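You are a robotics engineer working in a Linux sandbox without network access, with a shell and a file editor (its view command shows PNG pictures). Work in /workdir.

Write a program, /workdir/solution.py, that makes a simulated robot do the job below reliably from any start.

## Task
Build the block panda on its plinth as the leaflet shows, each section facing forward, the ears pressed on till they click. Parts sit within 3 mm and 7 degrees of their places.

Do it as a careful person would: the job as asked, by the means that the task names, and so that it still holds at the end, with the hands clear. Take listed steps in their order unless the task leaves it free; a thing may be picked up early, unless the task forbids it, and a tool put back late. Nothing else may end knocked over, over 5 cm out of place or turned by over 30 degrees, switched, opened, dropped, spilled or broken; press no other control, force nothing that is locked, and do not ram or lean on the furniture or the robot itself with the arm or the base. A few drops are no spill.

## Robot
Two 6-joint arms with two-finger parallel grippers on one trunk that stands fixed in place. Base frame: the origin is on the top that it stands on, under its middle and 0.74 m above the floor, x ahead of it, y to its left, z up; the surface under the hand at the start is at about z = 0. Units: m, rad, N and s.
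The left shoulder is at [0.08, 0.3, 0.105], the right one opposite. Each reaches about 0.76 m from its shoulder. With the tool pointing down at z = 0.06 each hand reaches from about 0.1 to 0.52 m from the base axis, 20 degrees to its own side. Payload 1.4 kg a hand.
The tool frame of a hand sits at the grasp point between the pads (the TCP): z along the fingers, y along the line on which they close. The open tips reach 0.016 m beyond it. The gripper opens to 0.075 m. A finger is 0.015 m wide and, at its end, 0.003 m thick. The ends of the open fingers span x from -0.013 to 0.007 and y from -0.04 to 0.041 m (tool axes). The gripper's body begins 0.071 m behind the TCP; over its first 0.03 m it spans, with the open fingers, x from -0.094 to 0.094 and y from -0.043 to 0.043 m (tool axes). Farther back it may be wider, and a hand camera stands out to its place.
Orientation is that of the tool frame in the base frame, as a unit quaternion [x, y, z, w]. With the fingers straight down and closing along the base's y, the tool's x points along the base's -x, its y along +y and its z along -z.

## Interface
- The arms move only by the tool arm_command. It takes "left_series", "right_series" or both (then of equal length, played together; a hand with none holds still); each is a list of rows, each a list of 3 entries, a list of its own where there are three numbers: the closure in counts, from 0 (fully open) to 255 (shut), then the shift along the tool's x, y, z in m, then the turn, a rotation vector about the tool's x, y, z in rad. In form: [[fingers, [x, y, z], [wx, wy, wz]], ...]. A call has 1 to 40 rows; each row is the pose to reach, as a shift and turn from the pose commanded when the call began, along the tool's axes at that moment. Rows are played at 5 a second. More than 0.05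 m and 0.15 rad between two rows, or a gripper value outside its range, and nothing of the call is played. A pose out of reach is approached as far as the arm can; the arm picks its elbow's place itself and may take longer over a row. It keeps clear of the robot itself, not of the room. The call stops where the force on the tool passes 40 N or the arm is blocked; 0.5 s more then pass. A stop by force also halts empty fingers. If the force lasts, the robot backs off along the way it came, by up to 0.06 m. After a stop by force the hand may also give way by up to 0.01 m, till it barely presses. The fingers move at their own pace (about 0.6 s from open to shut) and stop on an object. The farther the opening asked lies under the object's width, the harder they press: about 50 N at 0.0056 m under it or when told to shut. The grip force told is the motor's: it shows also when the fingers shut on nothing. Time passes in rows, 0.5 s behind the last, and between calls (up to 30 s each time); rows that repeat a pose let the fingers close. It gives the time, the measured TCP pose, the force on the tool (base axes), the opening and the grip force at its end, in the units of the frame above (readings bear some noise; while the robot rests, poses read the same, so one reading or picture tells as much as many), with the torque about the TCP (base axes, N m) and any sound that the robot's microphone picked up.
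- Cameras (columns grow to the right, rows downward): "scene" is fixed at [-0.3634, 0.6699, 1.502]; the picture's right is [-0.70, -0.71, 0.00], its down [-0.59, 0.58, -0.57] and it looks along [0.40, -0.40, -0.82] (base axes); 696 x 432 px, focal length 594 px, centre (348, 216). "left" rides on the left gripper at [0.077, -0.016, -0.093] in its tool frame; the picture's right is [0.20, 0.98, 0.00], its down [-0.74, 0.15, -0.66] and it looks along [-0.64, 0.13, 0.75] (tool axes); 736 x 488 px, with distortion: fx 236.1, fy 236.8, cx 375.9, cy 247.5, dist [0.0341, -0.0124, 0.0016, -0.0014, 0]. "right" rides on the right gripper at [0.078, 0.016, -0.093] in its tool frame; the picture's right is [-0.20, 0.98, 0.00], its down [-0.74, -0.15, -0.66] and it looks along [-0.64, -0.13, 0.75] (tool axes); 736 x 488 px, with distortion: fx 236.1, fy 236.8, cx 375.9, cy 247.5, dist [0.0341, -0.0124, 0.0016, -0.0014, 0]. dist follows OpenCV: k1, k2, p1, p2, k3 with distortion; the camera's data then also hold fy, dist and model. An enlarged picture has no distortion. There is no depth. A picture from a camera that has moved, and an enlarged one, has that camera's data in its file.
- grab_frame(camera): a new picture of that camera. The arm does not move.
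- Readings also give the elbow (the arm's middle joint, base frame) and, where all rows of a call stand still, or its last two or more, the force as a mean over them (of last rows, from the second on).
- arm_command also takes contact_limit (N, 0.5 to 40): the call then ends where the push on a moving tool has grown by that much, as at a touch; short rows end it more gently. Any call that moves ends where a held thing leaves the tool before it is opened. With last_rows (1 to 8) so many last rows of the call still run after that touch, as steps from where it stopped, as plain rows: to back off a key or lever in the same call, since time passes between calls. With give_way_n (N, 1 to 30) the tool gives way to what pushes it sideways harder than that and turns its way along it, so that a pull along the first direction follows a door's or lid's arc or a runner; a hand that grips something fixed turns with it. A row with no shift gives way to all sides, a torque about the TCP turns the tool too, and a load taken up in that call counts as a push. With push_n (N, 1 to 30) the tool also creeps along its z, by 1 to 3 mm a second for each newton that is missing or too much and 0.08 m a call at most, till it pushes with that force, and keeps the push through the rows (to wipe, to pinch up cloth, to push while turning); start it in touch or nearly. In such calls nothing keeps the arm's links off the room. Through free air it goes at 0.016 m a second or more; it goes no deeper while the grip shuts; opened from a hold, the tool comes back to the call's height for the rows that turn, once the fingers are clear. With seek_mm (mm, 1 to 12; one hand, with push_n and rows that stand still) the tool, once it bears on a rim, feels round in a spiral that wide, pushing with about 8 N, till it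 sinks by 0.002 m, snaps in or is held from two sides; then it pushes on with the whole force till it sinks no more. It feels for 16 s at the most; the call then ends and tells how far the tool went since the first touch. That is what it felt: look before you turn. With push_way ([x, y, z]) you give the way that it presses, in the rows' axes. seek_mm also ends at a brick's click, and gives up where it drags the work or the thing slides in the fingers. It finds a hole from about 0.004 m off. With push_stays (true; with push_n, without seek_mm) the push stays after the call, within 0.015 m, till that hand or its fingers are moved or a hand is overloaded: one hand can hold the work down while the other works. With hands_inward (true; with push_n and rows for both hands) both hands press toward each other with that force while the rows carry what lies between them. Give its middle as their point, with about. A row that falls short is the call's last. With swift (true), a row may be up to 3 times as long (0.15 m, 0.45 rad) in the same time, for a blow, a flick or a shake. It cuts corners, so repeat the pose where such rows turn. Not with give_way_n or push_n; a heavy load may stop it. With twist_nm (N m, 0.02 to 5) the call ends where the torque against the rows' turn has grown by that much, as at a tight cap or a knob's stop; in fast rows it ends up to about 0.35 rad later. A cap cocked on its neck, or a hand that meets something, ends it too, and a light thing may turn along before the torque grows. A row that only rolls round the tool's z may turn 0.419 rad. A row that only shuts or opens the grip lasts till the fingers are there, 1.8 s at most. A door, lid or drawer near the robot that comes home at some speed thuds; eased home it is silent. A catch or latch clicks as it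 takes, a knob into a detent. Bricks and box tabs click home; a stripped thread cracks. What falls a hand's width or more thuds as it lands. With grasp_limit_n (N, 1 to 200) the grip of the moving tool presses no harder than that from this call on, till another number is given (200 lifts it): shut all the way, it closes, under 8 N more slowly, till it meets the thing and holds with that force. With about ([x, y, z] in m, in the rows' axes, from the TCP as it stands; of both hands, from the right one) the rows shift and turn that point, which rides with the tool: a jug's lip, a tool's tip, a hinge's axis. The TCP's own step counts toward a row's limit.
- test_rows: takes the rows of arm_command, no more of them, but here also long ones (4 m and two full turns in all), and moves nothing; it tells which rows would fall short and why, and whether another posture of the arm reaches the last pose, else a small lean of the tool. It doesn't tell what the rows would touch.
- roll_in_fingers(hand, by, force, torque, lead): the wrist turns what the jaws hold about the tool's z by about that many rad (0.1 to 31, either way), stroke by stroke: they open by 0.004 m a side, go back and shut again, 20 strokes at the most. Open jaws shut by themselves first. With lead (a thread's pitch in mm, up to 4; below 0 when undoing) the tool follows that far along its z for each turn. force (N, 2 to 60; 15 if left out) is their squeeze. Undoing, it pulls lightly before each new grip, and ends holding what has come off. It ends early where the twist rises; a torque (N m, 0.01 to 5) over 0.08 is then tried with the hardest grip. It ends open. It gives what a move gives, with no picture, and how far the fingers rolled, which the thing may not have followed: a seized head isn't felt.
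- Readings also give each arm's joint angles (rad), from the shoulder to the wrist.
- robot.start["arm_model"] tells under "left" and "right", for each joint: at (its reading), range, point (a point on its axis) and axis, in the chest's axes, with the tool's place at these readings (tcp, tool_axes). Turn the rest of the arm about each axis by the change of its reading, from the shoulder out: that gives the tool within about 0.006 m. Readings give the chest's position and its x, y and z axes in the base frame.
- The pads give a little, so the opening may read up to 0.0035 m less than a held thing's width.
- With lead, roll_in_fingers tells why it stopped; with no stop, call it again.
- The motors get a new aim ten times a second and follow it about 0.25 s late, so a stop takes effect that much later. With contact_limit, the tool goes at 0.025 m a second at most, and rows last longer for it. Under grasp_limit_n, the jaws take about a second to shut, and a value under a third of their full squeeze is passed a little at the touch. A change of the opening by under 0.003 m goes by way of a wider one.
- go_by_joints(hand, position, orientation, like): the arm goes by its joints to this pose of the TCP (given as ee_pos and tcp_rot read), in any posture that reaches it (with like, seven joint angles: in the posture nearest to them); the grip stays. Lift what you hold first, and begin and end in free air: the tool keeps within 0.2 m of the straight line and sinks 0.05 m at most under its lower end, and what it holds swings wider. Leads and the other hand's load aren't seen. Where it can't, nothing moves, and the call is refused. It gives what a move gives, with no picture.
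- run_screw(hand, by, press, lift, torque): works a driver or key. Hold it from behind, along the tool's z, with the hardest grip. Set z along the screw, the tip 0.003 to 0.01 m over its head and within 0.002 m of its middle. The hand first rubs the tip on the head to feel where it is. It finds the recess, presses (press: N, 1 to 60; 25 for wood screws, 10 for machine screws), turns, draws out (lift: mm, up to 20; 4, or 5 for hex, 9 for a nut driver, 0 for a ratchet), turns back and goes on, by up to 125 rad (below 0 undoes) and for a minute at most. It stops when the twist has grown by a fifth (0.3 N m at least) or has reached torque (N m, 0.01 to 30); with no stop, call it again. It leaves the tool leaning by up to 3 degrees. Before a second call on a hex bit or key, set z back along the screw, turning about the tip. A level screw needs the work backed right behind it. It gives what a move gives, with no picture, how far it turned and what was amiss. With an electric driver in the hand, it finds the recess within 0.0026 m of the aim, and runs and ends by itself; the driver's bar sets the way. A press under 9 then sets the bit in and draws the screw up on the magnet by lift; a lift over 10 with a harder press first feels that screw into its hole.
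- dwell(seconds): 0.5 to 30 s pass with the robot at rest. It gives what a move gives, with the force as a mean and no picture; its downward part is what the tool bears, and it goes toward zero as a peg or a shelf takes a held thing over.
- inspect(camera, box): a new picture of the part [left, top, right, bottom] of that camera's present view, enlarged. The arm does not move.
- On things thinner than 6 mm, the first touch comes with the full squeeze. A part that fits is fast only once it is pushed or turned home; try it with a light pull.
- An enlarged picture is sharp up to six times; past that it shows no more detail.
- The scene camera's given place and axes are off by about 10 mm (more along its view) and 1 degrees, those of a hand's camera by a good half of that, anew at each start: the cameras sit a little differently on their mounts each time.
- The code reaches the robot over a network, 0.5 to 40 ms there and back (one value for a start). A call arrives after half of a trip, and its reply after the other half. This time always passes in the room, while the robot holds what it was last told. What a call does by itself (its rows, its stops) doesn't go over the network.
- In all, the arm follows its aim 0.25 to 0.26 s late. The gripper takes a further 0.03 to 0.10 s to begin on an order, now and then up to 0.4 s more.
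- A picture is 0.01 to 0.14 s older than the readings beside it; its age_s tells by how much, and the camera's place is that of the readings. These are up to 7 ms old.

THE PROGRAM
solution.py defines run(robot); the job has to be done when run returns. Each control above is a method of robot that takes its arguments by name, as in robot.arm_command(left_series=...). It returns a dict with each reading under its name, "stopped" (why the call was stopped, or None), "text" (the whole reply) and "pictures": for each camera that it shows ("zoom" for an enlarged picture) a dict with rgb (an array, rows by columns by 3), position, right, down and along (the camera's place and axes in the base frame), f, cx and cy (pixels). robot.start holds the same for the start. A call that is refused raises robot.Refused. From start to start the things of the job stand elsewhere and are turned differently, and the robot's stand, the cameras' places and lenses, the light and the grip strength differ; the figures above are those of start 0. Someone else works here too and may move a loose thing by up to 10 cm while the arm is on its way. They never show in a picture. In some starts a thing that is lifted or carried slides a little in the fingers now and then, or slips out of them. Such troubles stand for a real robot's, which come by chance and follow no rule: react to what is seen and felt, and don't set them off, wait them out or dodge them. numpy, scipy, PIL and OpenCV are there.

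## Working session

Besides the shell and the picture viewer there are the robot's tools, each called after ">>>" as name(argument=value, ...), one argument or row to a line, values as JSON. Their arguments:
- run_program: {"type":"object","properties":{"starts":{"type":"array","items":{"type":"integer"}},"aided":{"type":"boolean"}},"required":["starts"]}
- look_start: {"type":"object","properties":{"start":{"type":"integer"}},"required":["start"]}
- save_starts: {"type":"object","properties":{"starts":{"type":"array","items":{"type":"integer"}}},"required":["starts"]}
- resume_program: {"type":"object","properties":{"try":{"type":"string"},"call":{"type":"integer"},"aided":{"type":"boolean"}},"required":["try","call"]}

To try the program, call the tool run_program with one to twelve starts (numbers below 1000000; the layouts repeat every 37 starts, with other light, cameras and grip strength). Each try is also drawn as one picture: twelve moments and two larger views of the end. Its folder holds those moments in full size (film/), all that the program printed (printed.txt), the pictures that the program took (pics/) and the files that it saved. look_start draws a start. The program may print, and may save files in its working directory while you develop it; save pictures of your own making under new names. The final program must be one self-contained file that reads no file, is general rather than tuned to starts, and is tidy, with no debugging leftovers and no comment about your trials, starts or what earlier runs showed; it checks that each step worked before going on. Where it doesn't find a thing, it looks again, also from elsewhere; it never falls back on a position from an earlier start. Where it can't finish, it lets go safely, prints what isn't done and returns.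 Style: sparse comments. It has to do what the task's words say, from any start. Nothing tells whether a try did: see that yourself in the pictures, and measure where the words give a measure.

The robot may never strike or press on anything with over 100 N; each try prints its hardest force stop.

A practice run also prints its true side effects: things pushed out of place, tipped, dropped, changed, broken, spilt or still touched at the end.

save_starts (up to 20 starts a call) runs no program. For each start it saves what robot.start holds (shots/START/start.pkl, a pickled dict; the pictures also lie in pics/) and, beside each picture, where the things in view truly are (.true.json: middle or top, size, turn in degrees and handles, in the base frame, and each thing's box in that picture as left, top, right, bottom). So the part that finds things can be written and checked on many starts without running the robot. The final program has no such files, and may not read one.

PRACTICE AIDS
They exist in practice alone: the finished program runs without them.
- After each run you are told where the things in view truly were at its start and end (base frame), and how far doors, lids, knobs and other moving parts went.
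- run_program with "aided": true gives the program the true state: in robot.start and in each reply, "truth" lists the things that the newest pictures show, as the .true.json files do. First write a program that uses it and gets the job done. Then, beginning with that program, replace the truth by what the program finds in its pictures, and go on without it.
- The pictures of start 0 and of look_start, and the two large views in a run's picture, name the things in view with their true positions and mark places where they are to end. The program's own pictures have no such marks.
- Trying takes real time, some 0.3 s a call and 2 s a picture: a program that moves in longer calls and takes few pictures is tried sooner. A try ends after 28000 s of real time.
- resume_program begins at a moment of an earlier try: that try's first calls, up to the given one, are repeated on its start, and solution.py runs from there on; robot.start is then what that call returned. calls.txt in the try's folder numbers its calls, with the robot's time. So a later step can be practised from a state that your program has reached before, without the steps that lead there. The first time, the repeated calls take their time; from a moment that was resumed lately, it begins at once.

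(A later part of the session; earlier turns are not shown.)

```bash
cd /workdir; cat src/g_arm.py src/i_job.py
```

```text
# ---------------------------------------------------------------- driving an arm

class Trouble(Exception):
    """A step has not worked as it should."""


class Moved(Trouble):
    """Loose parts are not where the plan took them to be."""


class Lost(Trouble):
    """The plinth is not where it was."""


class Arm(Chain):
    def __init__(self, robot, hand):
        super().__init__(hand)
        self.robot, self.counts, self.gains, self.clicked = robot, 0, np.ones(3), False
        self.take_in(robot.start)
        picture = robot.start['pictures'][hand]
        self.K = self.view_of(picture, HERE).K
        self.size = np.array(picture['rgb'].shape[1::-1])
        axes = Rotation.from_matrix(np.c_[picture['right'], picture['down'], picture['along']]).as_matrix()
        self.mount = self.fitted_mount = inv(self.tool()) @ frame(picture['position'], axes)

    def call(self, control, **arguments):
        try:
            reply = getattr(self.robot, control)(**arguments)
        except self.robot.Refused as refusal:
            raise Trouble(f'the robot refused a call ({refusal})') from refusal
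        self.clicked |= any(sound in str(reply.get('heard')) for sound in ('snap', 'click'))
        return reply

    def take_in(self, reply):
        self.reply = reply
        self.reading = np.delete(reply[self.hand + '_joint angles'], 2)
        self.q, self.gap = self.reading + self.offsets, reply[self.hand + '_finger_gap']

    def camera(self, reading=None):
        return self.tool((self.reading if reading is None else reading) + self.offsets) @ self.mount

    def play(self, path, **options):
        """Plays one row for each set of joint angles; tells why it was stopped, if it was."""
        while len(path):
            back = inv(self.tool(self.reading))
            steps = [back @ self.tool(q - self.offsets) for q in path[:40]]
            rows = [[self.counts, M[:3, 3].tolist(), rotvec(M).tolist()] for M in steps]
            rows = list(itertools.takewhile(lambda row: norm(row[2]) < 2.8, rows))
            self.take_in(self.call('arm_command', **{self.hand + '_series': rows}, **options))
            if self.reply['stopped']:
                return self.reply['stopped']
            path = path[len(rows):]
            if len(path):
                path = self.eased(path[:1])[:-1] + path
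        return None

    def eased(self, points):
        """Rows along straight lines of the joints, easing in and out of each."""
        path = [self.q]
        for q in points:
            start = path[-1]
            poses = [self.tool(p) for p in np.linspace(start, q, 9)]
            pace = max(max(norm(d[:3]) / .045, norm(d[3:]) / .135) for d in map(offset, poses, poses[1:]))
            n = int(8 * pace) + 3
            speed = np.minimum(np.minimum(np.arange(1, n + 1), np.arange(n, 0, -1)), 2)
            path += [start + (q - start) * share for share in np.cumsum(speed) / speed.sum()]
        return path[1:]

    def line(self, M, pivot=None, step=12 * MM, **options):
        """Goes straight to a near pose, as far as it can be reached."""
        start = self.tool()
        d = offset(start, M)
        n = int(max(norm(d[:3]) / step, norm(d[3:]) / .06)) + 1
        path = [self.solve(nudge(start, d * k / n), pivot)[0] for k in range(1, n + 1)]
        path = list(itertools.takewhile(lambda q: q is not None, path))
        if not path or norm(d[:3]) > .15:
            return 'out of reach'
        return self.play(path + path[-1:], **options)

    def open_to(self, gap):
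        self.counts = int(np.clip(round(255 * (1 - gap / WIDEST)), 0, 255))

    def opening(self):
        return WIDEST * (1 - self.counts / 255)

    def set_fingers(self, gap):
        self.open_to(gap)
        self.play([self.q] * 3)

    def view_of(self, picture, pose):
        K = np.array([[picture['f'], 0, picture['cx']], [0, picture.get('fy', picture['f']), picture['cy']], [0, 0, 1]])
        rgb = np.clip(picture['rgb'] * np.float32(self.gains), 0, 255)
        view = View(rgb.astype(np.float32), K, pose)
        if np.any(picture.get('dist', 0)):
            view.rgb, view.valid = (cv2.undistort(a, K, np.array(picture['dist'])) for a in (view.rgb, view.valid))
        return view

    def shoot(self, points=None):
        """A whole picture, or one enlarged around these points."""
        if points is None:
            return self.view_of(self.call('grab_frame', camera=self.hand)['pictures'][self.hand], self.camera())
        X = apply(inv(self.camera()), points) @ self.K.T
        uv = np.clip(X[:, :2] / np.maximum(X[:, 2:], .01), 0, self.size)
        return self.enlarge((uv.min(0) + uv.max(0)) / 2, np.clip((np.ptp(uv, axis=0) / self.size).max(), 1 / 6, .9))

    def enlarge(self, middle, share):
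        size = self.size * share
        corner = np.clip(middle - size / 2, 0, self.size - size)
        reply = self.call('inspect', camera=self.hand, box=[int(v) for v in (*corner, *corner + size)])
        return self.view_of(reply['pictures']['zoom'], self.camera())

    def hide_hand(self, view, bodies=()):
        """Masks what the hand hides."""
        tool = view.pose @ inv(self.mount)
        d = Drawing(view, [(s, tool @ M) for s, M in fingers(self.gap)] + list(bodies), False)
        hidden = np.isin(d.body, (0, 1))[d.face] | view.cover([solid(tool, (-.094, -.052, -.1), (.008, .052, -.062))])
        view.valid = view.valid * ~grown(hidden, view.K[0, 0] * .014)
        return view

    def find_mount(self, views):
        """Where the camera truly sits, from the open fingers in pictures with different backgrounds."""
        view = View(np.max([v.rgb for v in views], 0), views[0].K, self.mount)
        tips = np.array([0, 0, .016])
        small = view.scaled(.25)
        dark = np.float32(np.clip(4.45 - colour_features(small.rgb)[..., 0], -.4, .4))[..., None] * np.ones(6, np.float32)
        way = unit(tips - self.mount[:3, 3])
        trials = []
        for depth in (-.012, -.006, 0, .006, .012):
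            score, uv = slide(small, dark, [(s, frame(way * depth) @ M) for s, M in fingers(self.gap)], 22)
            ray = unit(small.rays(small.project(tips) + uv))
            trials.append((score, self.mount[:3, 3] + ray * (norm(tips - self.mount[:3, 3]) + depth)))
        hand = Rigid(frame(max(trials, key=lambda t: t[0])[1]), [(s, frame(-tips) @ M) for s, M in fingers(self.gap)],
                     spread(6, .4))
        view.valid[int(view.project([.006, 0, -.028])[1]):] = 0
        align(view, [hand], [], [(k, blur, False, False, 1) for k, blur in
                                 ((.25, 2), (.25, 2), (.25, 1.5), (.5, 2), (.5, 1.5), (1, 1.5), (1, 1))])
        self.mount = self.fitted_mount = frame(tips) @ inv(hand.pose) @ self.mount


Sighting = collections.namedtuple('Sighting', 'arm reading thing relative weight')
JOINT_AXES = [(2, -1), (1, 0), (1, 0), (1, 0), (0, 1), (2, 1)]


def cross_matrix(v):
    return np.cross(np.eye(3), v)


def sighting(arm, thing, rigid, camera):
    """A thing's pose as seen from the camera, weighted by the fit and by how loosely the arm holds its pose."""
    lever = np.block([[np.eye(3), -cross_matrix(rigid.pose[:3, 3] - camera[:3, 3])], [np.zeros((3, 3)), np.eye(3)]])
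    variance = 4 * np.linalg.inv(rigid.seen + spread(30, 10)) + lever @ np.linalg.inv(spread(1.5, .3)) @ lever.T
    return Sighting(arm, arm.reading, thing, inv(camera) @ rigid.pose, np.linalg.inv(variance))


def calibrate(arms, sightings, level_of):
    """Finds the joints' zero offsets and the things' poses that agree best with all sightings."""
    things = list(dict.fromkeys(s.thing for s in sightings))
    n = 12 * len(arms)
    for _ in range(5):
        H, g = np.zeros((n + 6 * len(things),) * 2), np.zeros(n + 6 * len(things))

        def add(columns, J, weight, error, robust=True):
            if robust:
                weight = weight / (1 + error @ weight @ error / 20)
            H[np.ix_(columns, columns)] += J.T @ weight @ J
            g[columns] -= J.T @ weight @ error

        for k, arm in enumerate(arms):
            add(12 * k + np.arange(6), np.eye(6), np.eye(6) / (2.5 * DEG) ** 2, arm.offsets, False)
            add(12 * k + np.arange(6, 12), np.eye(6), spread(.15, .5), offset(HERE, arm.mount @ inv(arm.fitted_mount)), False)
        for k, thing in enumerate(things):
            level, doubt = level_of(thing)
            error = [0, 0, thing.pose[2, 3] - level, *np.cross([0, 0, 1], thing.pose[:3, 2])]
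            add(n + 6 * k + np.arange(6), np.eye(6), spread([1e4, 1e4, doubt], [.5, .5, 1e4]) * thing.upright(), np.array(error))
        for s in sightings:
            L = links(s.arm.hand, s.reading + s.arm.offsets)
            seen = L[-1] @ s.arm.mount @ s.relative
            axes = [M[:3, a] * (sign * SIDE[s.arm.hand] or 1) for M, (a, sign) in zip(L, JOINT_AXES)] + list(L[-1][:3, :3].T)
            turns = [np.r_[np.cross(a, seen[:3, 3] - M[:3, 3]), a] for a, M in zip(axes, L + [L[-1]] * 2)]
            J = np.c_[np.array(turns[:6]).T, np.r_[L[-1][:3, :3], np.zeros((3, 3))], np.array(turns[6:]).T, -np.eye(6)]
            add(np.r_[12 * arms.index(s.arm) + np.arange(12), n + 6 * things.index(s.thing) + np.arange(6)],
                J, s.weight, offset(s.thing.pose, seen))
        step = np.linalg.solve(H, g)
        for arm, d in zip(arms, step[:n].reshape(-1, 12)):
            arm.offsets = arm.offsets + d[:6]
            arm.mount, arm.q = nudge(HERE, d[6:]) @ arm.mount, arm.reading + arm.offsets
        for thing, d in zip(things, step[n:].reshape(-1, 6)):
            thing.pose = nudge(thing.pose, d)
# ---------------------------------------------------------------- building

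TOUCH = 12
OVER_PEGS = PEG_HEIGHT + 4.5 * MM
# Where to aim on each try at the pegs: toward the camera, and across that.
AIMS = np.array([[0, 0], [0, 0], [1.6, 0], [-1.6, 0], [0, 1.4], [0, -1.4]]) * MM


def in_axes(M, belief):
    """A belief given in the axes of M, in the base's axes."""
    R = np.kron(np.eye(2), M[:3, :3])
    return R @ belief @ R.T


def misplaced(shape, pose, goal):
    """How far the part's underside is from its place: to the side, and above it."""
    feet = corners(shape.lo, shape.hi)[::2] * [.7, .7, 1]
    d = apply(inv(goal) @ pose, feet) - feet
    return norm(d[:, :2]).max(), d[:, 2].max()


class Load:
    """A part between the fingers; grip is its pose in the tool's frame."""

    def __init__(self, arm, thing, grip, play):
        self.arm, self.thing, self.grip, self.play, self.width = arm, thing, grip, play, arm.gap

    def pose(self):
        return self.arm.tool() @ self.grip

    def tool_for(self, pose):
        return pose @ inv(self.grip)

    def balls(self):
        return moved(self.grip, part_balls(self.thing.shape))

    def holds(self):
        return holds_of([inv(self.grip)], self.width)

    def gone(self):
        return self.arm.gap < self.width - 10 * MM

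    def rigid(self):
        return Rigid(self.pose(), [(self.thing.shape, HERE)], in_axes(self.arm.tool(), spread([1, .15, 1], [.15, 1.5, .15])))

    def fit(self, view, rigid, others):
        """Finds the part in the fingers, in which it may have slid or swung."""
        pad = self.arm.tool() @ frame(PAD)
        slips = [offset(rigid.pose, pad @ shift(x * MM, 0, z * MM) @ turn(1, a * DEG) @ inv(pad) @ rigid.pose)
                 for x, z, a in [(0, 6, 0), (0, 12, 0), (0, -6, 0), (6, 0, 0), (-6, 0, 0), (0, 0, 14), (0, 0, -14)]]
        m = refit(view, rigid, others, slips)
        self.grip = inv(self.arm.tool()) @ rigid.pose
        return m


class Job:
    def __init__(self, robot):
        self.room = Room()
        self.arms = [Arm(robot, hand) for hand in HANDS]
        self.arms[0].other, self.arms[1].other = self.arms[::-1]
        self.planner = Planner(self.room, self.arms)
        self.sight = Sight(self.room, self.arms, self.planner)
        self.load = None

    def close_view(self, arm, body, held=()):
        """An enlarged picture of that body."""
        points = apply(body[1], body[0].corners)
        middle = (points.min(0) + points.max(0)) / 2
        view = arm.hide_hand(arm.shoot((points[:, None] + .012 * AROUND).reshape(-1, 3)), held)
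        return view.facing(middle, 1.1 * norm(points - middle).max() + .012, PIXEL)

    def check_hold(self):
        if self.load and self.load.gone():
            raise Trouble(f'the {self.load.thing.kind} has slipped out of the fingers')

    def hover(self, arm, tool, tolerance, tries=3, pivot=None):
        """Goes to a near pose in free air, and makes up for what the soft joints fall short."""
        for _ in range(tries):
            stopped = arm.line(tool, pivot, contact_limit=20)
            self.check_hold()
            left = offset(arm.tool(), tool)
            if stopped and norm(left[:3]) > 6 * MM:
                raise Trouble(f'the {arm.hand} hand was stopped')
            if stopped or norm(left[:2]) < tolerance:
                break

    def lower(self, arm, tool, tolerance, step=6 * MM, pivot=None):
        """Goes down to a pose; since friction can feel like a touch, only a second one ends it. Tells what is left."""
        stops = 0
        for _ in range(3):
            stops += bool(arm.line(tool, pivot, step, contact_limit=TOUCH + 7 * stops))
            self.check_hold()
            left = offset(arm.tool(), tool)
            if stops > 1 or arm.clicked or abs(left[2]) < tolerance and norm(left[:2]) < 1.4 * tolerance:
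                break
        return norm(left[:3])

    def rise(self, arm, height):
        arm.line(shift(z=height) @ arm.tool())
        self.check_hold()

    def locate(self, arm, thing):
        """Finds a loose part as this hand sees it from close by."""
        view = self.close_view(arm, thing.body())
        others = self.sight.neighbours(view, [thing])
        rigid = Rigid(thing.pose, [(thing.shape, HERE)], spread([6, 6, 4], [2, 2, 6]))
        m = refit(view, rigid, others, level_starts(6 * MM))
        if m.edges < .18 or m.colour < .6:
            self.sight.forget(thing)
            raise Moved(f'the {thing.kind} is not where it was')
        thing.pose = rigid.pose

    def approach(self, plan):
        """Brings the open hand over the part, and makes sure that all lies as it did."""
        thing, arm = plan.thing, plan.arm
        tool = thing.pose @ plan.hold['pose']
        arm.open_to(plan.hold['width'] + 2 * plan.care.play)
        self.sight.travel(arm, arm.solve(shift(z=rise_above(thing.shape, thing.pose, tool)) @ tool)[0])
        before = {t: t.pose for t in self.room.things}
        self.sight.scan(arm)
        if thing in self.room.things:
            self.locate(arm, thing)
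        if set(before) != set(self.room.things) or any(apart(t.pose, pose) > 12 * MM for t, pose in before.items()):
            raise Moved('a part has been moved')

    def take(self, plan):
        self.approach(plan)
        thing, arm, width = plan.thing, plan.arm, plan.hold['width']
        arm.clicked = False
        tool = thing.pose @ plan.hold['pose']
        self.hover(arm, shift(z=rise_above(thing.shape, thing.pose, tool) - 9 * MM) @ tool, .4 * plan.care.play)
        if self.lower(arm, tool, 1.5 * MM) > 4 * MM:
            raise Trouble(f'the fingers do not get round the {thing.kind}')
        grip = inv(arm.tool()) @ thing.pose
        arm.set_fingers(0)
        if not width - 9 * MM - 12 * MM * plan.care.askew < arm.gap < width + 6 * MM:
            arm.set_fingers(width + 2 * plan.care.play)
            raise Trouble(f'the {thing.kind} is not between the fingers')
        self.load = load = Load(arm, thing, grip, plan.care.play)
        self.room.things.remove(thing)
        self.room.held.append(thing)
        self.rise(arm, 30 * MM)
        rigid = Rigid(load.pose(), [(thing.shape, HERE)], spread(4, 8))
        view = self.close_view(arm, rigid.placed()[0], rigid.placed())
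        others = self.sight.neighbours(view)
        if load.fit(view, rigid, others).edges < .15:
            raise Trouble(f'the {thing.kind} does not lie in the fingers as it should')

    def carry(self, pose):
        """Takes the part to that pose in free air."""
        load = self.load
        q = load.arm.solve(load.tool_for(pose))[0]
        if q is None:
            raise Trouble(f'the {load.arm.hand} arm does not reach with the {load.thing.kind}')
        self.sight.travel(load.arm, q, load.balls())
        self.check_hold()

    def can_set(self, pose):
        """Whether the part, as it now lies in the fingers, can be set down at that pose."""
        arm = self.load.arm
        q, lean = arm.solve(self.load.tool_for(pose))
        return q is not None and lean < 9 * DEG and arm.clear(q, arm.gap + 3 * MM, arm.surroundings(self.room)) > -1.5 * MM

    def see_stack(self, arm, thing, n, first=False):
        """Fits the part and the stack in one picture; gives the part's pose and its place as this hand sees them."""
        room, load = self.room, self.load
        part = load.rigid() if load else Rigid(thing.pose, [(thing.shape, HERE)], spread(2, 2))
        view = arm.hide_hand(arm.enlarge(arm.size * [.5, 0], .74), part.placed())
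        belief = spread(3, 1) if first else spread(1.2, .3)
        self.sight.fit_stack(view, n, belief, part.placed(), level_starts(*[4 * MM, 9 * MM][:1 + first]))
        built, loose = room.built(), self.sight.neighbours(view, room.built().values())
        others = [t.body() for t in built.values()] + loose
        m = load.fit(view, part, others) if load else refit(view, part, others, level_starts(4 * MM))
        if m.seen > .5 and m.edges < .08:
            raise Trouble(f'the {thing.kind} is not where it should be')
        base = built.pop(STEPS[n].base)
        own = Rigid(base.pose, [(base.shape, HERE)], spread([.4, .4, .2], [.1, .1, .4]))
        align(view, [own, part], [t.body() for t in built.values()] + loose, FINE)
        if load:
            load.grip = inv(arm.tool()) @ part.pose
        return part.pose, own.pose @ inv(STEPS[base.step].place) @ STEPS[n].place

    def line_up(self, n, goal, aim):
        """Brings the part over its pegs; gives the place that it is over."""
        arm, thing = self.load.arm, self.load.thing
        toward = unit((arm.camera()[:3, 3] - goal[:3, 3]) * [1, 1, 0])
        aside = frame(aim[0] * toward + aim[1] * np.cross([0, 0, 1], toward))
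        for _ in range(4):
            if not self.can_set(goal):
                raise Trouble(f'the {thing.kind} has slid too far in the fingers')
            self.hover(arm, self.load.tool_for(aside @ goal @ shift(z=OVER_PEGS)), 1 * MM, 2, goal[:3, 3])
            pose, goal = self.see_stack(arm, thing, n)
            if misplaced(thing.shape, pose, aside @ goal)[0] < 1.4 * MM:
                break
        return aside @ goal

    def press_home(self, arm):
        """Presses down, harder step by step, till a click is heard; then eases off."""
        depth = 0
        while not arm.clicked and depth < 9 * MM:
            arm.line(shift(z=-3 * MM) @ arm.tool())
            depth += 3 * MM
        if depth:
            arm.line(shift(z=.8 * depth) @ arm.tool())

    def seat(self, n):
        """Lowers the part onto its pegs; an ear must click."""
        load = self.load
        arm, thing, clicks = load.arm, load.thing, load.thing.kind == 'ear'
        goal = self.see_stack(arm, thing, n, True)[1]
        for aim in AIMS:
            goal, arm.clicked = self.line_up(n, goal, aim), False
            self.lower(arm, load.tool_for(goal @ shift(z=-3 * MM)), 7 * MM, 3 * MM, goal[:3, 3])
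            if clicks and arm.clicked:
                return
            pose, goal = self.see_stack(arm, thing, n)
            aside, height = misplaced(thing.shape, pose, goal)
            if aside < 4 * MM and height < (6 if clicks else 4.2) * MM:
                if clicks:
                    self.press_home(arm)
                if arm.clicked or not clicks:
                    return
            self.rise(arm, max(OVER_PEGS - height, 4 * MM))
        raise Trouble(f'the {thing.kind} does not go onto its pegs')

    def put_on(self, goal, n):
        load, room = self.load, self.room
        arm, thing = load.arm, load.thing
        if abs(heading(inv(room.place(n)) @ goal)) > 1.5:
            load.grip = load.grip @ HALF_TURN
        self.carry(room.place(n) @ frame(STEPS[n].aside + [0, 0, HOVER]))
        try:
            self.seat(n)
        except Trouble:
            if not (thing.kind == 'ear' and arm.clicked):
                raise
        if thing.kind == 'ear':
            thing.step = n
            return self.let_go(room.place(n))
        self.let_go(room.place(n))
        room.things.remove(thing)
        try:
            thing.pose, goal = self.see_stack(arm, thing, n)
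        finally:
            room.things.append(thing)
        aside, height = misplaced(thing.shape, thing.pose, goal)
        if aside > 4.5 * MM or height > 5.5 * MM:
            raise Trouble(f'the {thing.kind} does not sit in its place')
        thing.step, thing.pose = n, room.place(n)

    def let_go(self, pose):
        load, self.load = self.load, None
        arm, thing, S = load.arm, load.thing, self.room.obstacles()
        gaps = arm.gap + spaced(2 * load.play + 1.5 * MM, 5 * MM, 2 * MM)
        thing.pose = pose
        self.room.held.remove(thing)
        self.room.things.append(thing)
        arm.set_fingers(next((gap for gap in gaps if arm.clear(arm.q, gap, S) > 0), gaps[-1]))
        self.rise(arm, rise_above(thing.shape, pose, arm.tool()))

    def put_down(self, goal=None):
        """Stands the part on the table: at the goal if that can be done, else wherever it can."""
        load = self.load
        arm, thing = load.arm, load.thing
        if goal is None or not self.can_set(goal):
            thing.pose = load.pose()
            plans = (self.planner.by_table(thing, [], care, takes={arm: load.holds()}) for care in CARES)
            plan = next(filter(None, plans), None)
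            if plan is None:
                raise Trouble(f'there is no place to set the {thing.kind} down')
            goal = plan.goal
        self.carry(shift(z=HOVER) @ goal)
        self.hover(arm, load.tool_for(shift(z=10 * MM) @ goal), 2 * MM)
        if self.lower(arm, load.tool_for(shift(z=-4 * MM) @ goal), 7 * MM, 3 * MM) > 11 * MM:
            self.room.floor[norm(GRID - goal[:3, 3]) < .06] = 0
            raise Trouble(f'something is in the way of the {thing.kind}')
        self.let_go(load.pose())
        self.locate(arm, thing)

    def advance(self, n):
        """Makes one move toward that step of the leaflet."""
        kind = STEPS[n].kind
        if not self.room.loose(kind) and not self.sight.search(lambda: self.room.loose(kind)):
            raise Trouble(f'the {kind} is not to be found')
        goal = self.room.place(n)
        plan = self.planner.next_move(self.room.loose(kind), [goal] + [goal @ HALF_TURN] * (kind in SYMMETRIC))
        if plan is None:
            raise Trouble(f'there is no way to take the {kind}')
        at = plan.thing.pose
        try:
            self.take(plan)
            at = plan.goal
            if plan.final and self.can_set(plan.goal):
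                self.put_on(plan.goal, n)
            else:
                self.put_down(None if plan.final else plan.goal)
        except Trouble:
            self.planner.failures.append((plan.arm, at @ plan.hold['pose']))
            raise

    def recover(self, trouble):
        """Gets the hand free and empty, and finds out how things lie now."""
        load = self.load
        if load:
            load.arm.play([load.arm.q] * 3)
        if load and load.gone():
            self.load = None
            self.room.held.remove(load.thing)
            self.sight.suspect(load.pose()[:3, 3])
        for arm in self.arms:
            if arm.clear(arm.q, arm.gap, self.room.obstacles(), self.load and self.load.balls()) < 10 * MM:
                self.rise(arm, 30 * MM)
        if self.load:
            self.put_down()
        if not isinstance(trouble, Moved):
            self.sight.find_stack()
        self.sight.search(lambda: not self.sight.missing(), 10)

    def build(self):
        self.sight.survey()
        trouble, count = None, collections.Counter()
        while (n := len(self.room.built())) < len(STEPS):
            count[n] += 1
            if count[n] > 14:
                raise trouble or Trouble(f'the {STEPS[n].kind} could not be put on')
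            try:
                if trouble:
                    self.recover(trouble)
                trouble = None
                self.advance(n)
            except Trouble as new:
                trouble = new
                print(f'Step {n + 1}: {trouble}.')

    def park(self):
        for arm in self.arms:
            if abs(arm.q - PARKED).max() > .2:
                self.sight.travel(arm, PARKED)


def run(robot):
    job = Job(robot)
    try:
        job.build()
        print('The panda is built.')
    except Trouble as trouble:
        print(f'Not done: {trouble}.')
    job.park()
```

```bash
cd /workdir; cat src/h_sight.py
```

```text
# ---------------------------------------------------------------- finding things

KIT = collections.Counter(s.kind for s in STEPS)
KINDS_OF = {WHITE: ('hip', 'belly', 'snout', 'eyes', 'head'), BLACK: ('arm', 'leg', 'foot', 'shoulder', 'ear'),
            RED: ('scarf',), BROWN: ('plinth',)}
TIPPED = [turn(0, np.pi / 2), turn(0, -np.pi / 2), turn(1, np.pi / 2), turn(1, -np.pi / 2), turn(0, np.pi)]
PIXEL = .35 * MM
SURE = 900
CELLS = GRID[2::4, 2::4].reshape(-1, 3)
Guess = collections.namedtuple('Guess', 'score kind rigid match')


def lying(shape, way):
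    """The pose of a part turned that way, resting on the ground with its middle over the origin."""
    M = way @ frame(-shape.middle)
    return shift(z=-apply(M, shape.corners)[:, 2].min()) @ M


def around(point, radius):
    return point + radius * AROUND


def slid(view, gain, shape, pose, reach):
    """The score and pose of the part where it fits best, moved level by so much at most."""
    middle = apply(pose, shape.middle)
    pixels = reach * view.K[0, 0] / norm(middle - view.pose[:3, 3])
    score, uv = slide(view, gain, [(shape, pose)], int(pixels) + 1)
    return score, frame(view.on_level(view.project(middle) + uv, middle[2]) - middle) @ pose


def alike(a, b):
    """Whether two guesses mean the same."""
    D = inv(a.rigid.pose) @ b.rigid.pose
    ways = [D, D @ HALF_TURN] if a.kind in SYMMETRIC else [D]
    return a.kind == b.kind and any(norm(rotvec(W)) < 25 * DEG for W in ways)


def guesses(view, point, reach, kinds, ways, level, others, belief):
    """What lies at that point and how, the likeliest first."""
    small = view.scaled(.25)
    gain, trials = gains(small, others), []
    for kind, way in itertools.product(kinds, ways):
        shape = SHAPES[kind]
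        rest = shift(z=level) @ lying(shape, way)
        spot = view.on_level(view.project(point), apply(rest, shape.middle)[2]) * [1, 1, 0]
        yaws = np.arange(0, 180 if kind in SYMMETRIC else 360, 12) * DEG
        ring = [slid(small, gain, shape, frame(spot) @ turn(2, yaw) @ rest, reach) for yaw in yaws]
        trials += [(score, kind, pose) for k, (score, pose) in enumerate(ring)
                   if score > 0 and score >= max(ring[(k + n) % len(ring)][0] for n in (-2, -1, 1, 2))]
    trials.sort(key=lambda t: -t[0])
    out = []
    for score, kind, pose in trials[:10]:
        if score > .8 * trials[0][0]:
            rigid = Rigid(pose, [(SHAPES[kind], HERE)], belief)
            align(view, [rigid], others, COARSE + MIDDLE)
            m = match(view.scaled(.5), rigid.placed(), others)
            out.append(Guess(m.gain - m.misfit, kind, rigid, m))
    return sorted(out, key=lambda g: -g.score)


def outline_fit(frames, poses, inside, outside, evidence):
    """The pose at which the evidence is high at the points inside and low at those outside."""
    points, signs = np.r_[inside, outside], np.r_[np.ones(len(inside)) / len(inside), -np.ones(len(outside)) / len(outside)]
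    score = 0
    for view in frames:
        field = cv2.copyMakeBorder(evidence(classify(view.rgb)) * view.valid, 1, 1, 1, 1, cv2.BORDER_CONSTANT)
        u, v = np.moveaxis(np.clip(view.project(apply(poses, points)) + 1.5, 0, np.add(view.size, 1)).astype(int), -1, 0)
        score = score + field[v, u] @ signs
    return poses[np.argmax(score)]


def viewpoints(arm, targets, rng):
    """Postures in which the camera looks down on one of the targets, with the hand well above the table."""
    n = 6000
    targets = rng.choice(targets, n)
    rays = rng.uniform([-.7, -.62, 1], [.7, -.45, 1], (n, 3))
    spots = apply(arm.mount, rays * (rng.uniform(.2, .36, n) / norm(rays))[:, None])
    M = np.tile(HERE, (n, 1, 1))
    angles = rng.uniform([-np.pi, -.75, -.5], [np.pi, .45, .5], (n, 3))
    M[:, :3, :3] = Rotation.from_euler('ZYX', angles).as_matrix() @ DOWN[:3, :3]
    M[:, :3, 3] = targets - (M[:, :3, :3] @ spots[..., None])[..., 0]
    Q = joints_for(arm.hand, M)
    return Q[(arm.slack(Q) > 10 * DEG) & (M[:, 2, 3] > HEADROOM + 5 * MM) & (M[:, 0, 3] > -.03)][:300]


class Sight:
    """Looks around with the hand cameras and keeps the room up to date."""

    def __init__(self, room, arms, planner):
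        self.room, self.arms, self.planner = room, arms, planner
        self.sightings, self.frames, self.puzzles, self.learning = [], [], [], True
        self.wanted, self.breadth = np.ones(len(CELLS)), .56

    def in_zone(self, points):
        """Whether the points lie over the part of the table that is searched."""
        x, y = np.moveaxis(points[..., :2] - ([.345, .05] if self.room.mat is None else self.room.mat[:2, 3]), -1, 0)
        return (points[..., 0] > -.075) & (x < MAT_TO_WALL - .025) & (abs(y) < self.breadth)

    def travel(self, arm, goal, load=None, without=()):
        """Takes the arm there; unless it is going to its rest, the other arm does so first."""
        if goal is not PARKED and abs(arm.other.q - PARKED).max() > .2:
            self.travel(arm.other, PARKED)
        points = self.planner.route(arm, goal, max(arm.gap, arm.opening()), load, without)
        if points is None:
            raise Trouble(f'the {arm.hand} arm finds no free way')
        if arm.play(arm.eased(points)):
            raise Trouble(f'the {arm.hand} arm was stopped on its way')

    def quality(self, arm, Q, points):
        """How well each of the points shows from each of these postures; and the directions to the camera."""
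        cameras = np.array([arm.tool(q) @ arm.mount for q in Q], np.float32)
        back = cameras[:, None, :3, 3] - np.float32(points)
        X = -back @ cameras[:, :3, :3]
        distance = norm(X)
        x, y = (X[..., k] / np.maximum(X[..., 2], 1e-3) for k in (0, 1))
        inside = (abs(x) < 1.1) & (y > -.92) & (y < -.26)
        back /= distance[..., None]
        return inside * np.clip((.45 - distance) / .15, 0, 1) * np.clip((back[..., 2] - .5) / .15, 0, 1), back

    def visit(self, targets, worth, arms=None, points=()):
        """Goes to the viewpoint of most worth that is free and has these points in open view; tells which arm went."""
        options = []
        for arm in arms or self.arms:
            Q = viewpoints(arm, targets, self.planner.rng)
            if len(Q):
                way = norm(Q - arm.q)
                value = worth(arm, Q) * (way > .5) / (1 + .05 * way + .25 * (abs(arm.other.q - PARKED).max() > .2))
                options += [(v, arm, q) for v, q in zip(value, Q) if v > 0]
        S = self.room.obstacles()
        for _, arm, q in sorted(options, key=lambda o: -o[0]):
            eye = (arm.tool(q) @ arm.mount)[:3, 3]
            lines = [balls(p + np.outer(np.linspace(.2, 1, 20), eye - p), 0) for p in points]
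            if (self.in_zone(arm.tool(q)[:3, 3]) and arm.clear(q, WIDEST, np.r_[S, arm.other.outline(PARKED)]) > .025
                    and all(clearance(B, S) > .004 for B in lines)):
                arm.open_to(WIDEST)
                self.travel(arm, q)
                return arm
        return None

    def look_at(self, points, facing=None, arms=None, open_view=True):
        """Brings a camera to where it sees all these points, if need be from before or behind along that axis."""
        def worth(arm, Q):
            quality, back = self.quality(arm, Q, points)
            square = 1 if facing is None else np.minimum(abs(back[:, 0] @ facing), .65) ** 2
            return quality.min(1) * square * self.planner.rng.uniform(.8, 1, len(Q))
        return self.visit(points[:1], worth, arms, points[:open_view])

    def picture(self, arm, points=None):
        """A picture with all but the open table masked."""
        view = arm.hide_hand(arm.shoot(points))
        S = STAND[1:] + arm.other.outline() + arm.outline()[:2]
        if self.room.leaflet is not None:
            S += leaflet_solids(self.room.leaflet)
        view.valid *= ~view.cover(widened(S, 2 * MM)) & self.in_zone(view.on_level(view.pixels(), 0))
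        return view

    def neighbours(self, view, without=()):
        """The known bodies that may show in the view."""
        def shows(t):
            distance = norm(t.middle() - view.pose[:3, 3])
            reach = 1.5 * (t.shape.radius + PEG_HEIGHT) * view.K[0, 0] / distance
            return (abs(view.project(t.middle()) - np.divide(view.size, 2)) < np.divide(view.size, 2) + reach).all()
        return [t.body() for t in self.room.things if t not in without and shows(t)]

    def level_of(self, thing):
        """How high an upright thing's base should be, and the doubt about that in mm."""
        if self.room.mat is None or thing is self.room.plinth:
            return MAT_SIZE[2] - thing.shape.lo[2], 3 if self.room.mat is None else .7
        levels = [self.room.level(p) for p in apply(thing.pose, corners(thing.shape.lo - .008, thing.shape.hi + .008))]
        return np.mean(levels) - thing.shape.lo[2], .7 if np.ptp(levels) == 0 else 6

    def learn(self, arm, thing, rigid, camera):
        thing.pose = rigid.pose
        if self.learning:
            self.sightings.append(sighting(arm, thing, rigid, camera))

    def settle(self, view=None, arm=None):
        if self.learning:
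            self.sightings = [s for s in self.sightings if s.thing in self.room.things]
            calibrate(self.arms, self.sightings, self.level_of)
        if view:
            view.pose = arm.camera()

    def blobs(self, view):
        """Patches of the parts' colours that nothing known explains: point, radius, colour, and whether they show whole."""
        p = classify(smooth(view.rgb, .7))
        ground = view.on_level(view.pixels(), .015)
        size = norm(ground - view.pose[:3, 3]) / view.K[0, 0]
        d = Drawing(view, self.neighbours(view), False)
        drawn = ~np.isin(d.colour[d.group], (OTHER,) if self.learning else (OTHER, BROWN))[d.face]
        free = (view.valid > .9) & (cv2.distanceTransform(np.uint8(~drawn), cv2.DIST_L2, 3) * size > 4 * MM) & (size < 2.2 * MM)
        inside = cv2.distanceTransform(np.uint8(np.pad(view.valid > .9, 1)), cv2.DIST_L2, 3)[1:-1, 1:-1] * size
        out = []
        for colour in KINDS_OF:
            evidence = p[..., colour] + p[..., GREY] / 2 * (colour <= BLACK)
            depth = cv2.distanceTransform(np.uint8((smooth(evidence, 1.5) > .5) & free), cv2.DIST_L2, 3) * size
            count, label = cv2.connectedComponents(np.uint8(depth > 3.5 * MM))
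            for k in (label == n for n in range(1, count)):
                if depth[k].max() > 7 * MM:
                    points = ground[k]
                    centre = points[np.argmin(norm(points - points.mean(0)) - depth[k])]
                    out.append((centre, norm(points - centre).max() + 4 * MM, colour, (inside[k] > 8 * MM).mean() > .9, k.sum()))
        return [b[:4] for b in sorted(out, key=lambda b: -b[4])]

    def identify(self, arm, point, radius, kinds, without=(), belief=spread([15, 15, 5], [2, 2, 15])):
        """Enlarges the spot and tells what lies there, with its lead over the next best guess."""
        radius = min(radius, max(SHAPES[k].radius for k in kinds)) + .03
        view = self.picture(arm, around(point, radius)).facing(point, radius, PIXEL * max(1, radius / .1))
        others, level, found = self.neighbours(view, without), self.room.level(point), []
        for ways in ([HERE], TIPPED):
            if ways is not TIPPED or 'plinth' not in kinds and ('foot' in kinds or not found or found[0].match.edges < .36):
                found += guesses(view, point, radius / 2, kinds, ways, level, others, belief)
                found.sort(key=lambda g: -g.score)
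        if not found or found[0].match.colour < .8:
            return None, 0
        align(view, [found[0].rigid], others, FINE)
        return found[0], min([found[0].score - g.score for g in found if not alike(g, found[0])], default=np.inf)

    def find_plinth(self, arm, view):
        """Finds the plinth with little trust in the arm's own geometry."""
        patch = next((b for b in self.blobs(view) if b[2] == BROWN and b[1] > .07), None)
        best, lead = self.identify(arm, patch[0], 1, ['plinth'], belief=spread(30, [6, 6, 15])) if patch else (None, 0)
        if not best or best.match.seen < .5 or lead < 500 or best.rigid.pose[2, 2] < .9:
            return False
        self.learn(arm, self.room.plinth, best.rigid, arm.camera())
        calibrate(self.arms, self.sightings, self.level_of)
        return True

    def get_bearings(self):
        """Finds the cameras' mounts, the plinth, the arms' zero offsets, the mat and the leaflet."""
        room = self.room
        room.plinth = Thing('plinth', shift(.35, .05, .025))
        room.plinth.step = 0
        for arm in self.arms:
            arm.gains = colour_cast(arm.shoot().rgb)
            tips, found = [], 0
            for n in range(12):
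                spot = room.plinth.middle() + self.planner.rng.uniform(-.03, .03, 3) * [1, 6, 0] * (n > 3 and not found)
                if found >= 3 or not self.look_at(np.r_[[spot], spot + AROUND * [.06, .06, 0]], arms=[arm]):
                    continue
                if len(tips) < 3:
                    tips.append(arm.shoot(apply(arm.tool(), corners((-.03, -.055, -.03), (.02, .055, .03)))))
                    if len(tips) == 3:
                        arm.find_mount(tips)
                found += self.find_plinth(arm, self.overview(arm))
            if not found:
                raise Trouble('the plinth is not to be seen')
        room.things.append(room.plinth)
        self.find_furniture()

    def overview(self, arm):
        view = self.picture(arm)
        if self.learning:
            self.frames.append((arm, arm.reading, view))
        return view

    def find_furniture(self):
        """Fits the mat and the leaflet to the pictures taken so far."""
        for arm, reading, view in self.frames:
            view.pose = arm.camera(reading)
        views = [view.scaled(.5) for *_, view in self.frames]
        edge = skin([*-MAT_SIZE[:2] / 2, 0], [*MAT_SIZE[:2] / 2, .02], .02)
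        out = np.sign(edge) * np.isclose(abs(edge), MAT_SIZE / 2) * [1, 1, 0]
        edge, out = edge[out.any(1)] * [1, 1, 0] + [0, 0, MAT_SIZE[2]], out[out.any(1)]
        mat = self.room.plinth.middle() * [1, 1, 0]
        for reach, band in ((.12, .03), (.02, .008)):
            poses = np.array([frame(mat + [x, y, 0]) for x in spaced(-reach, reach, reach / 8) for y in spaced(-reach, reach, reach / 8)])
            self.room.mat = outline_fit(views, poses, np.concatenate([edge - out * band * k for k in (.2, .6, 1)]),
                                        np.concatenate([edge + out * band * k for k in (.2, .6, 1)]),
                                        lambda p: p[..., MAT] - p[..., WOOD] - p[..., BROWN])
            mat = self.room.mat[:3, 3]
        w = LEAFLET_WIDTH / 2
        face = [[0, s * y, z] for s in (1, -1) for y in spaced(w - .055, w + .055, .01) for z in (.02, .05, .08)]
        face = apply(turn(1, LEAFLET_LEAN), face + [[0, y, z] for y in spaced(.01 - w, w - .01, .02) for z in (.008, .02)])
        floor = [[x, y, 0] for y in spaced(-w, w, .02) for x in (-.008, -.02)]
        poses = np.array([frame(mat + [x, y, 0]) for x in spaced(.165, .24, .005) for y in spaced(-.15, .15, .005)])
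        self.room.leaflet = outline_fit(views, poses, face[abs(face[:, 1]) < w], np.r_[face[abs(face[:, 1]) > w], floor],
                                        lambda p: .5 - p[..., MAT] - p[..., WOOD])

    def note_floor(self, arm, view):
        """Marks where the ground shows bare, and what need not be looked at again."""
        p = classify(smooth(view.rgb, .7))
        drawn = Drawing(view, self.neighbours(view), False).face > 0
        bare = (p[..., MAT] + p[..., WOOD] > .5) * view.valid
        points = GRID.reshape(-1, 3) + [0, 0, MAT_SIZE[2] / 2]
        near = norm(points - view.pose[:3, 3]) < .4
        u, v = np.clip(view.project(points) + 1.5, 0, np.add(view.size, 1)).astype(int).T
        self.room.floor += (np.pad(bare, 1)[v, u] * near).reshape(self.room.floor.shape)
        seen = np.pad(bare + drawn * .3, 1)[v, u].reshape(self.room.floor.shape)[2::4, 2::4].ravel() * near.reshape(self.room.floor.shape)[2::4, 2::4].ravel()
        self.wanted *= (1 - .9 * seen.clip(0, 1)) * (1 - .4 * self.quality(arm, [arm.q], CELLS)[0][0])

    def recheck(self, arm, view):
        """Fits the loose things that should show in a whole picture, and forgets those that are gone."""
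        for thing in list(self.room.things if self.learning else self.room.loose()):
            u, v = view.project(thing.middle()).astype(int)
            distance = norm(thing.middle() - view.pose[:3, 3])
            if not (0 <= u < view.size[0] and 0 <= v < view.size[1] and view.valid[v, u] and distance < .36):
                continue
            near = view.facing(thing.middle(), thing.shape.radius + .02, max(2 * PIXEL, thing.shape.radius / 100))
            others = self.neighbours(near, [thing])
            if match(near.scaled(.5), [thing.body()], others).seen < .85:
                continue
            rigid = Rigid(thing.pose, [(thing.shape, HERE)], spread([5, 5, 3], [2, 2, 4]))
            align(near, [rigid], others, [(.5, 2, False, True, 1), (.5, 1.5, True, False, 2), (1, 1.5, True, False, 2), (1, 1, True, False, 2)])
            m = match(near.scaled(.5), rigid.placed(), others)
            if m.colour > .8 and m.edges > .2:
                if self.learning or apart(rigid.pose, thing.pose) > 6 * MM:
                    self.learn(arm, thing, rigid, view.pose)
            elif m.colour < .8 and m.edges < .2 and thing.step is None:
                self.forget(thing)

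    def forget(self, thing):
        self.room.things.remove(thing)
        self.suspect(thing.middle())

    def suspect(self, point):
        """Has the search begin around there."""
        self.wanted += 10 * np.exp(-(norm(CELLS - point * [1, 1, 0]) / .12) ** 2)
        self.puzzles = [p for p in self.puzzles if norm((p - point)[:2]) > .15]

    def missing(self):
        return KIT - collections.Counter(t.kind for t in self.room.things + self.room.held)

    def admit(self, arm, guess, lead):
        """Enters a part into the room, in the stead of any that was thought to lie there."""
        thing = Thing(guess.kind, guess.rigid.pose)
        thing.lead = lead
        self.room.things = [t for t in self.room.things if t.step is not None or not thing.overlaps(t)] + [thing]
        self.learn(arm, thing, guess.rigid, arm.camera())
        return thing

    def scan(self, arm):
        """Takes in what the camera shows from where it is."""
        view = self.overview(arm)
        self.recheck(arm, view)
        self.settle(view, arm)
        self.note_floor(arm, view)
        tried = []
        for _ in range(12):
            patch = next((b for b in self.blobs(view) if b[2] != BROWN and all(norm(b[0] - p) > .02 for p in tried)), None)
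            if patch is None:
                break
            point, radius, colour, whole = patch
            tried.append(point)
            failures = sum(norm(p - point) < .04 for p in self.puzzles)
            kinds = [k for k in KINDS_OF[colour] if KIT[k] > sum(t.kind == k for t in self.room.built().values())]
            if not kinds or failures > 2 and not set(kinds) & set(self.missing()):
                continue
            best, lead = self.identify(arm, point, radius, kinds) if whole else (None, 0)
            if best and best.match.seen > .8 and best.match.edges > .25:
                self.admit(arm, best, lead)
                self.settle(view, arm)
            else:
                hopeless = whole and (not best or best.match.edges < .1)
                self.wanted += (norm(CELLS - point * [1, 1, 0]) < .03) * (.5 if hopeless else 3) / (1 + failures) ** 3
                self.puzzles.append(point)

    def second_look(self, thing):
        """Looks at a doubtful part from its front or back."""
        thing.looks += 1
        arm = self.look_at(np.r_[[thing.middle()], around(thing.middle(), thing.shape.radius * .7)], thing.pose[:3, 1])
        if arm:
            colour = next(c for c in KINDS_OF if thing.kind in KINDS_OF[c])
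            best, lead = self.identify(arm, thing.middle(), thing.shape.radius, KINDS_OF[colour], [thing])
            if not best or best.match.edges < .12:
                self.forget(thing)
            elif best.match.seen > .8 and best.match.edges > .25:
                same = alike(best, Guess(0, thing.kind, thing, None))
                if same or lead > thing.lead / 2:
                    self.room.things.remove(thing)
                    self.admit(arm, best, lead + thing.lead * same).looks = thing.looks
            self.scan(arm)

    def search(self, enough, views=40):
        """Looks around till that holds and no part is in doubt; tells whether it holds."""
        for n in range(views):
            count = collections.Counter(t.kind for t in self.room.things)
            doubtful = [t for t in self.room.loose() if t.looks < 3 and (t.lead < SURE or count[t.kind] > KIT[t.kind])]
            if doubtful and (enough() or sum(count.values()) >= len(STEPS)):
                self.second_look(min(doubtful, key=lambda t: (t.looks, t.lead)))
            elif enough():
                return True
            else:
                if n % 20 == 19:
                    self.breadth = min(self.breadth + .1, .76)
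                    self.wanted += self.likelihood()
                self.explore(self.wanted)
        return enough()

    def likelihood(self):
        """How likely a part is in each cell of the table."""
        away = abs(CELLS - self.room.mat[:3, 3] + [.045, 0, 0])
        behind = (abs(apply(inv(self.room.leaflet), CELLS)[:, :2] - [.2, 0]) < [.2, LEAFLET_WIDTH / 2]).all(1)
        return np.exp(-(away[:, 0] / .36) ** 4 - (away[:, 1] / self.breadth) ** 6) * ~behind + 1e-4

    def explore(self, wanted, arms=None):
        """Takes the view that shows the most of what is wanted."""
        wanted = wanted * self.in_zone(CELLS)
        targets = self.planner.rng.choice(CELLS, 500, p=wanted / wanted.sum())
        arm = self.visit(targets, lambda arm, Q: self.quality(arm, Q, targets)[0].mean(1), arms)
        if arm:
            self.scan(arm)

    def survey(self):
        self.get_bearings()
        self.wanted = self.likelihood()
        for arm in np.repeat(self.arms[::-1], 3):
            self.explore(self.wanted * (1.1 + SIDE[arm.hand] * np.tanh(CELLS[:, 1] / .1)), [arm])
        self.search(lambda: not self.missing())
        self.find_furniture()
        self.settle()
        self.learning, self.frames = False, []

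    def fit_stack(self, view, n, belief, others, starts):
        """Fits the plinth with all that is built on it, given a belief about the place of step n."""
        built, pivot, back = self.room.built().values(), self.room.place(n), inv(STEPS[n].place)
        stack = Rigid(pivot, [(t.shape, back @ STEPS[t.step].place) for t in built], belief)
        m = refit(view, stack, others + self.neighbours(view, built), starts, .18)
        way = offset(pivot, stack.pose)
        if m.edges < .11 or way @ belief @ way > 64:
            raise Lost('the plinth is not where it was')
        self.room.move_stack(stack.pose @ back)
        return m

    def find_stack(self):
        """Looks at the plinth from some way off, and searches for it if it has been moved."""
        plinth = self.room.plinth
        for n in range(6):
            spot = plinth.middle() + self.planner.rng.uniform(-.08, .08, 3) * [1, 1, 0] * (n > 1)
            arm = self.look_at(np.r_[[spot], spot + AROUND * [.06, .06, 0]], open_view=False)
            if not arm:
                continue
            view = self.picture(arm)
            small, old = view.scaled(.5), plinth.pose
            gain = gains(small)
            moved_to = max((slid(small, gain, plinth.shape, old @ turn(2, a), .12) for a in np.arange(-40, 41, 4) * DEG),
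                           key=lambda s: s[0])[1]
            for pose in (old, moved_to):
                self.room.move_stack(pose)
                try:
                    if self.fit_stack(view, 0, spread([8, 8, 3], [1, 1, 4]), [], level_starts(8 * MM)).edges > .18:
                        return self.scan(arm)
                except Lost:
                    pass
            self.room.move_stack(old)
        raise Trouble('the plinth is not to be seen')
```

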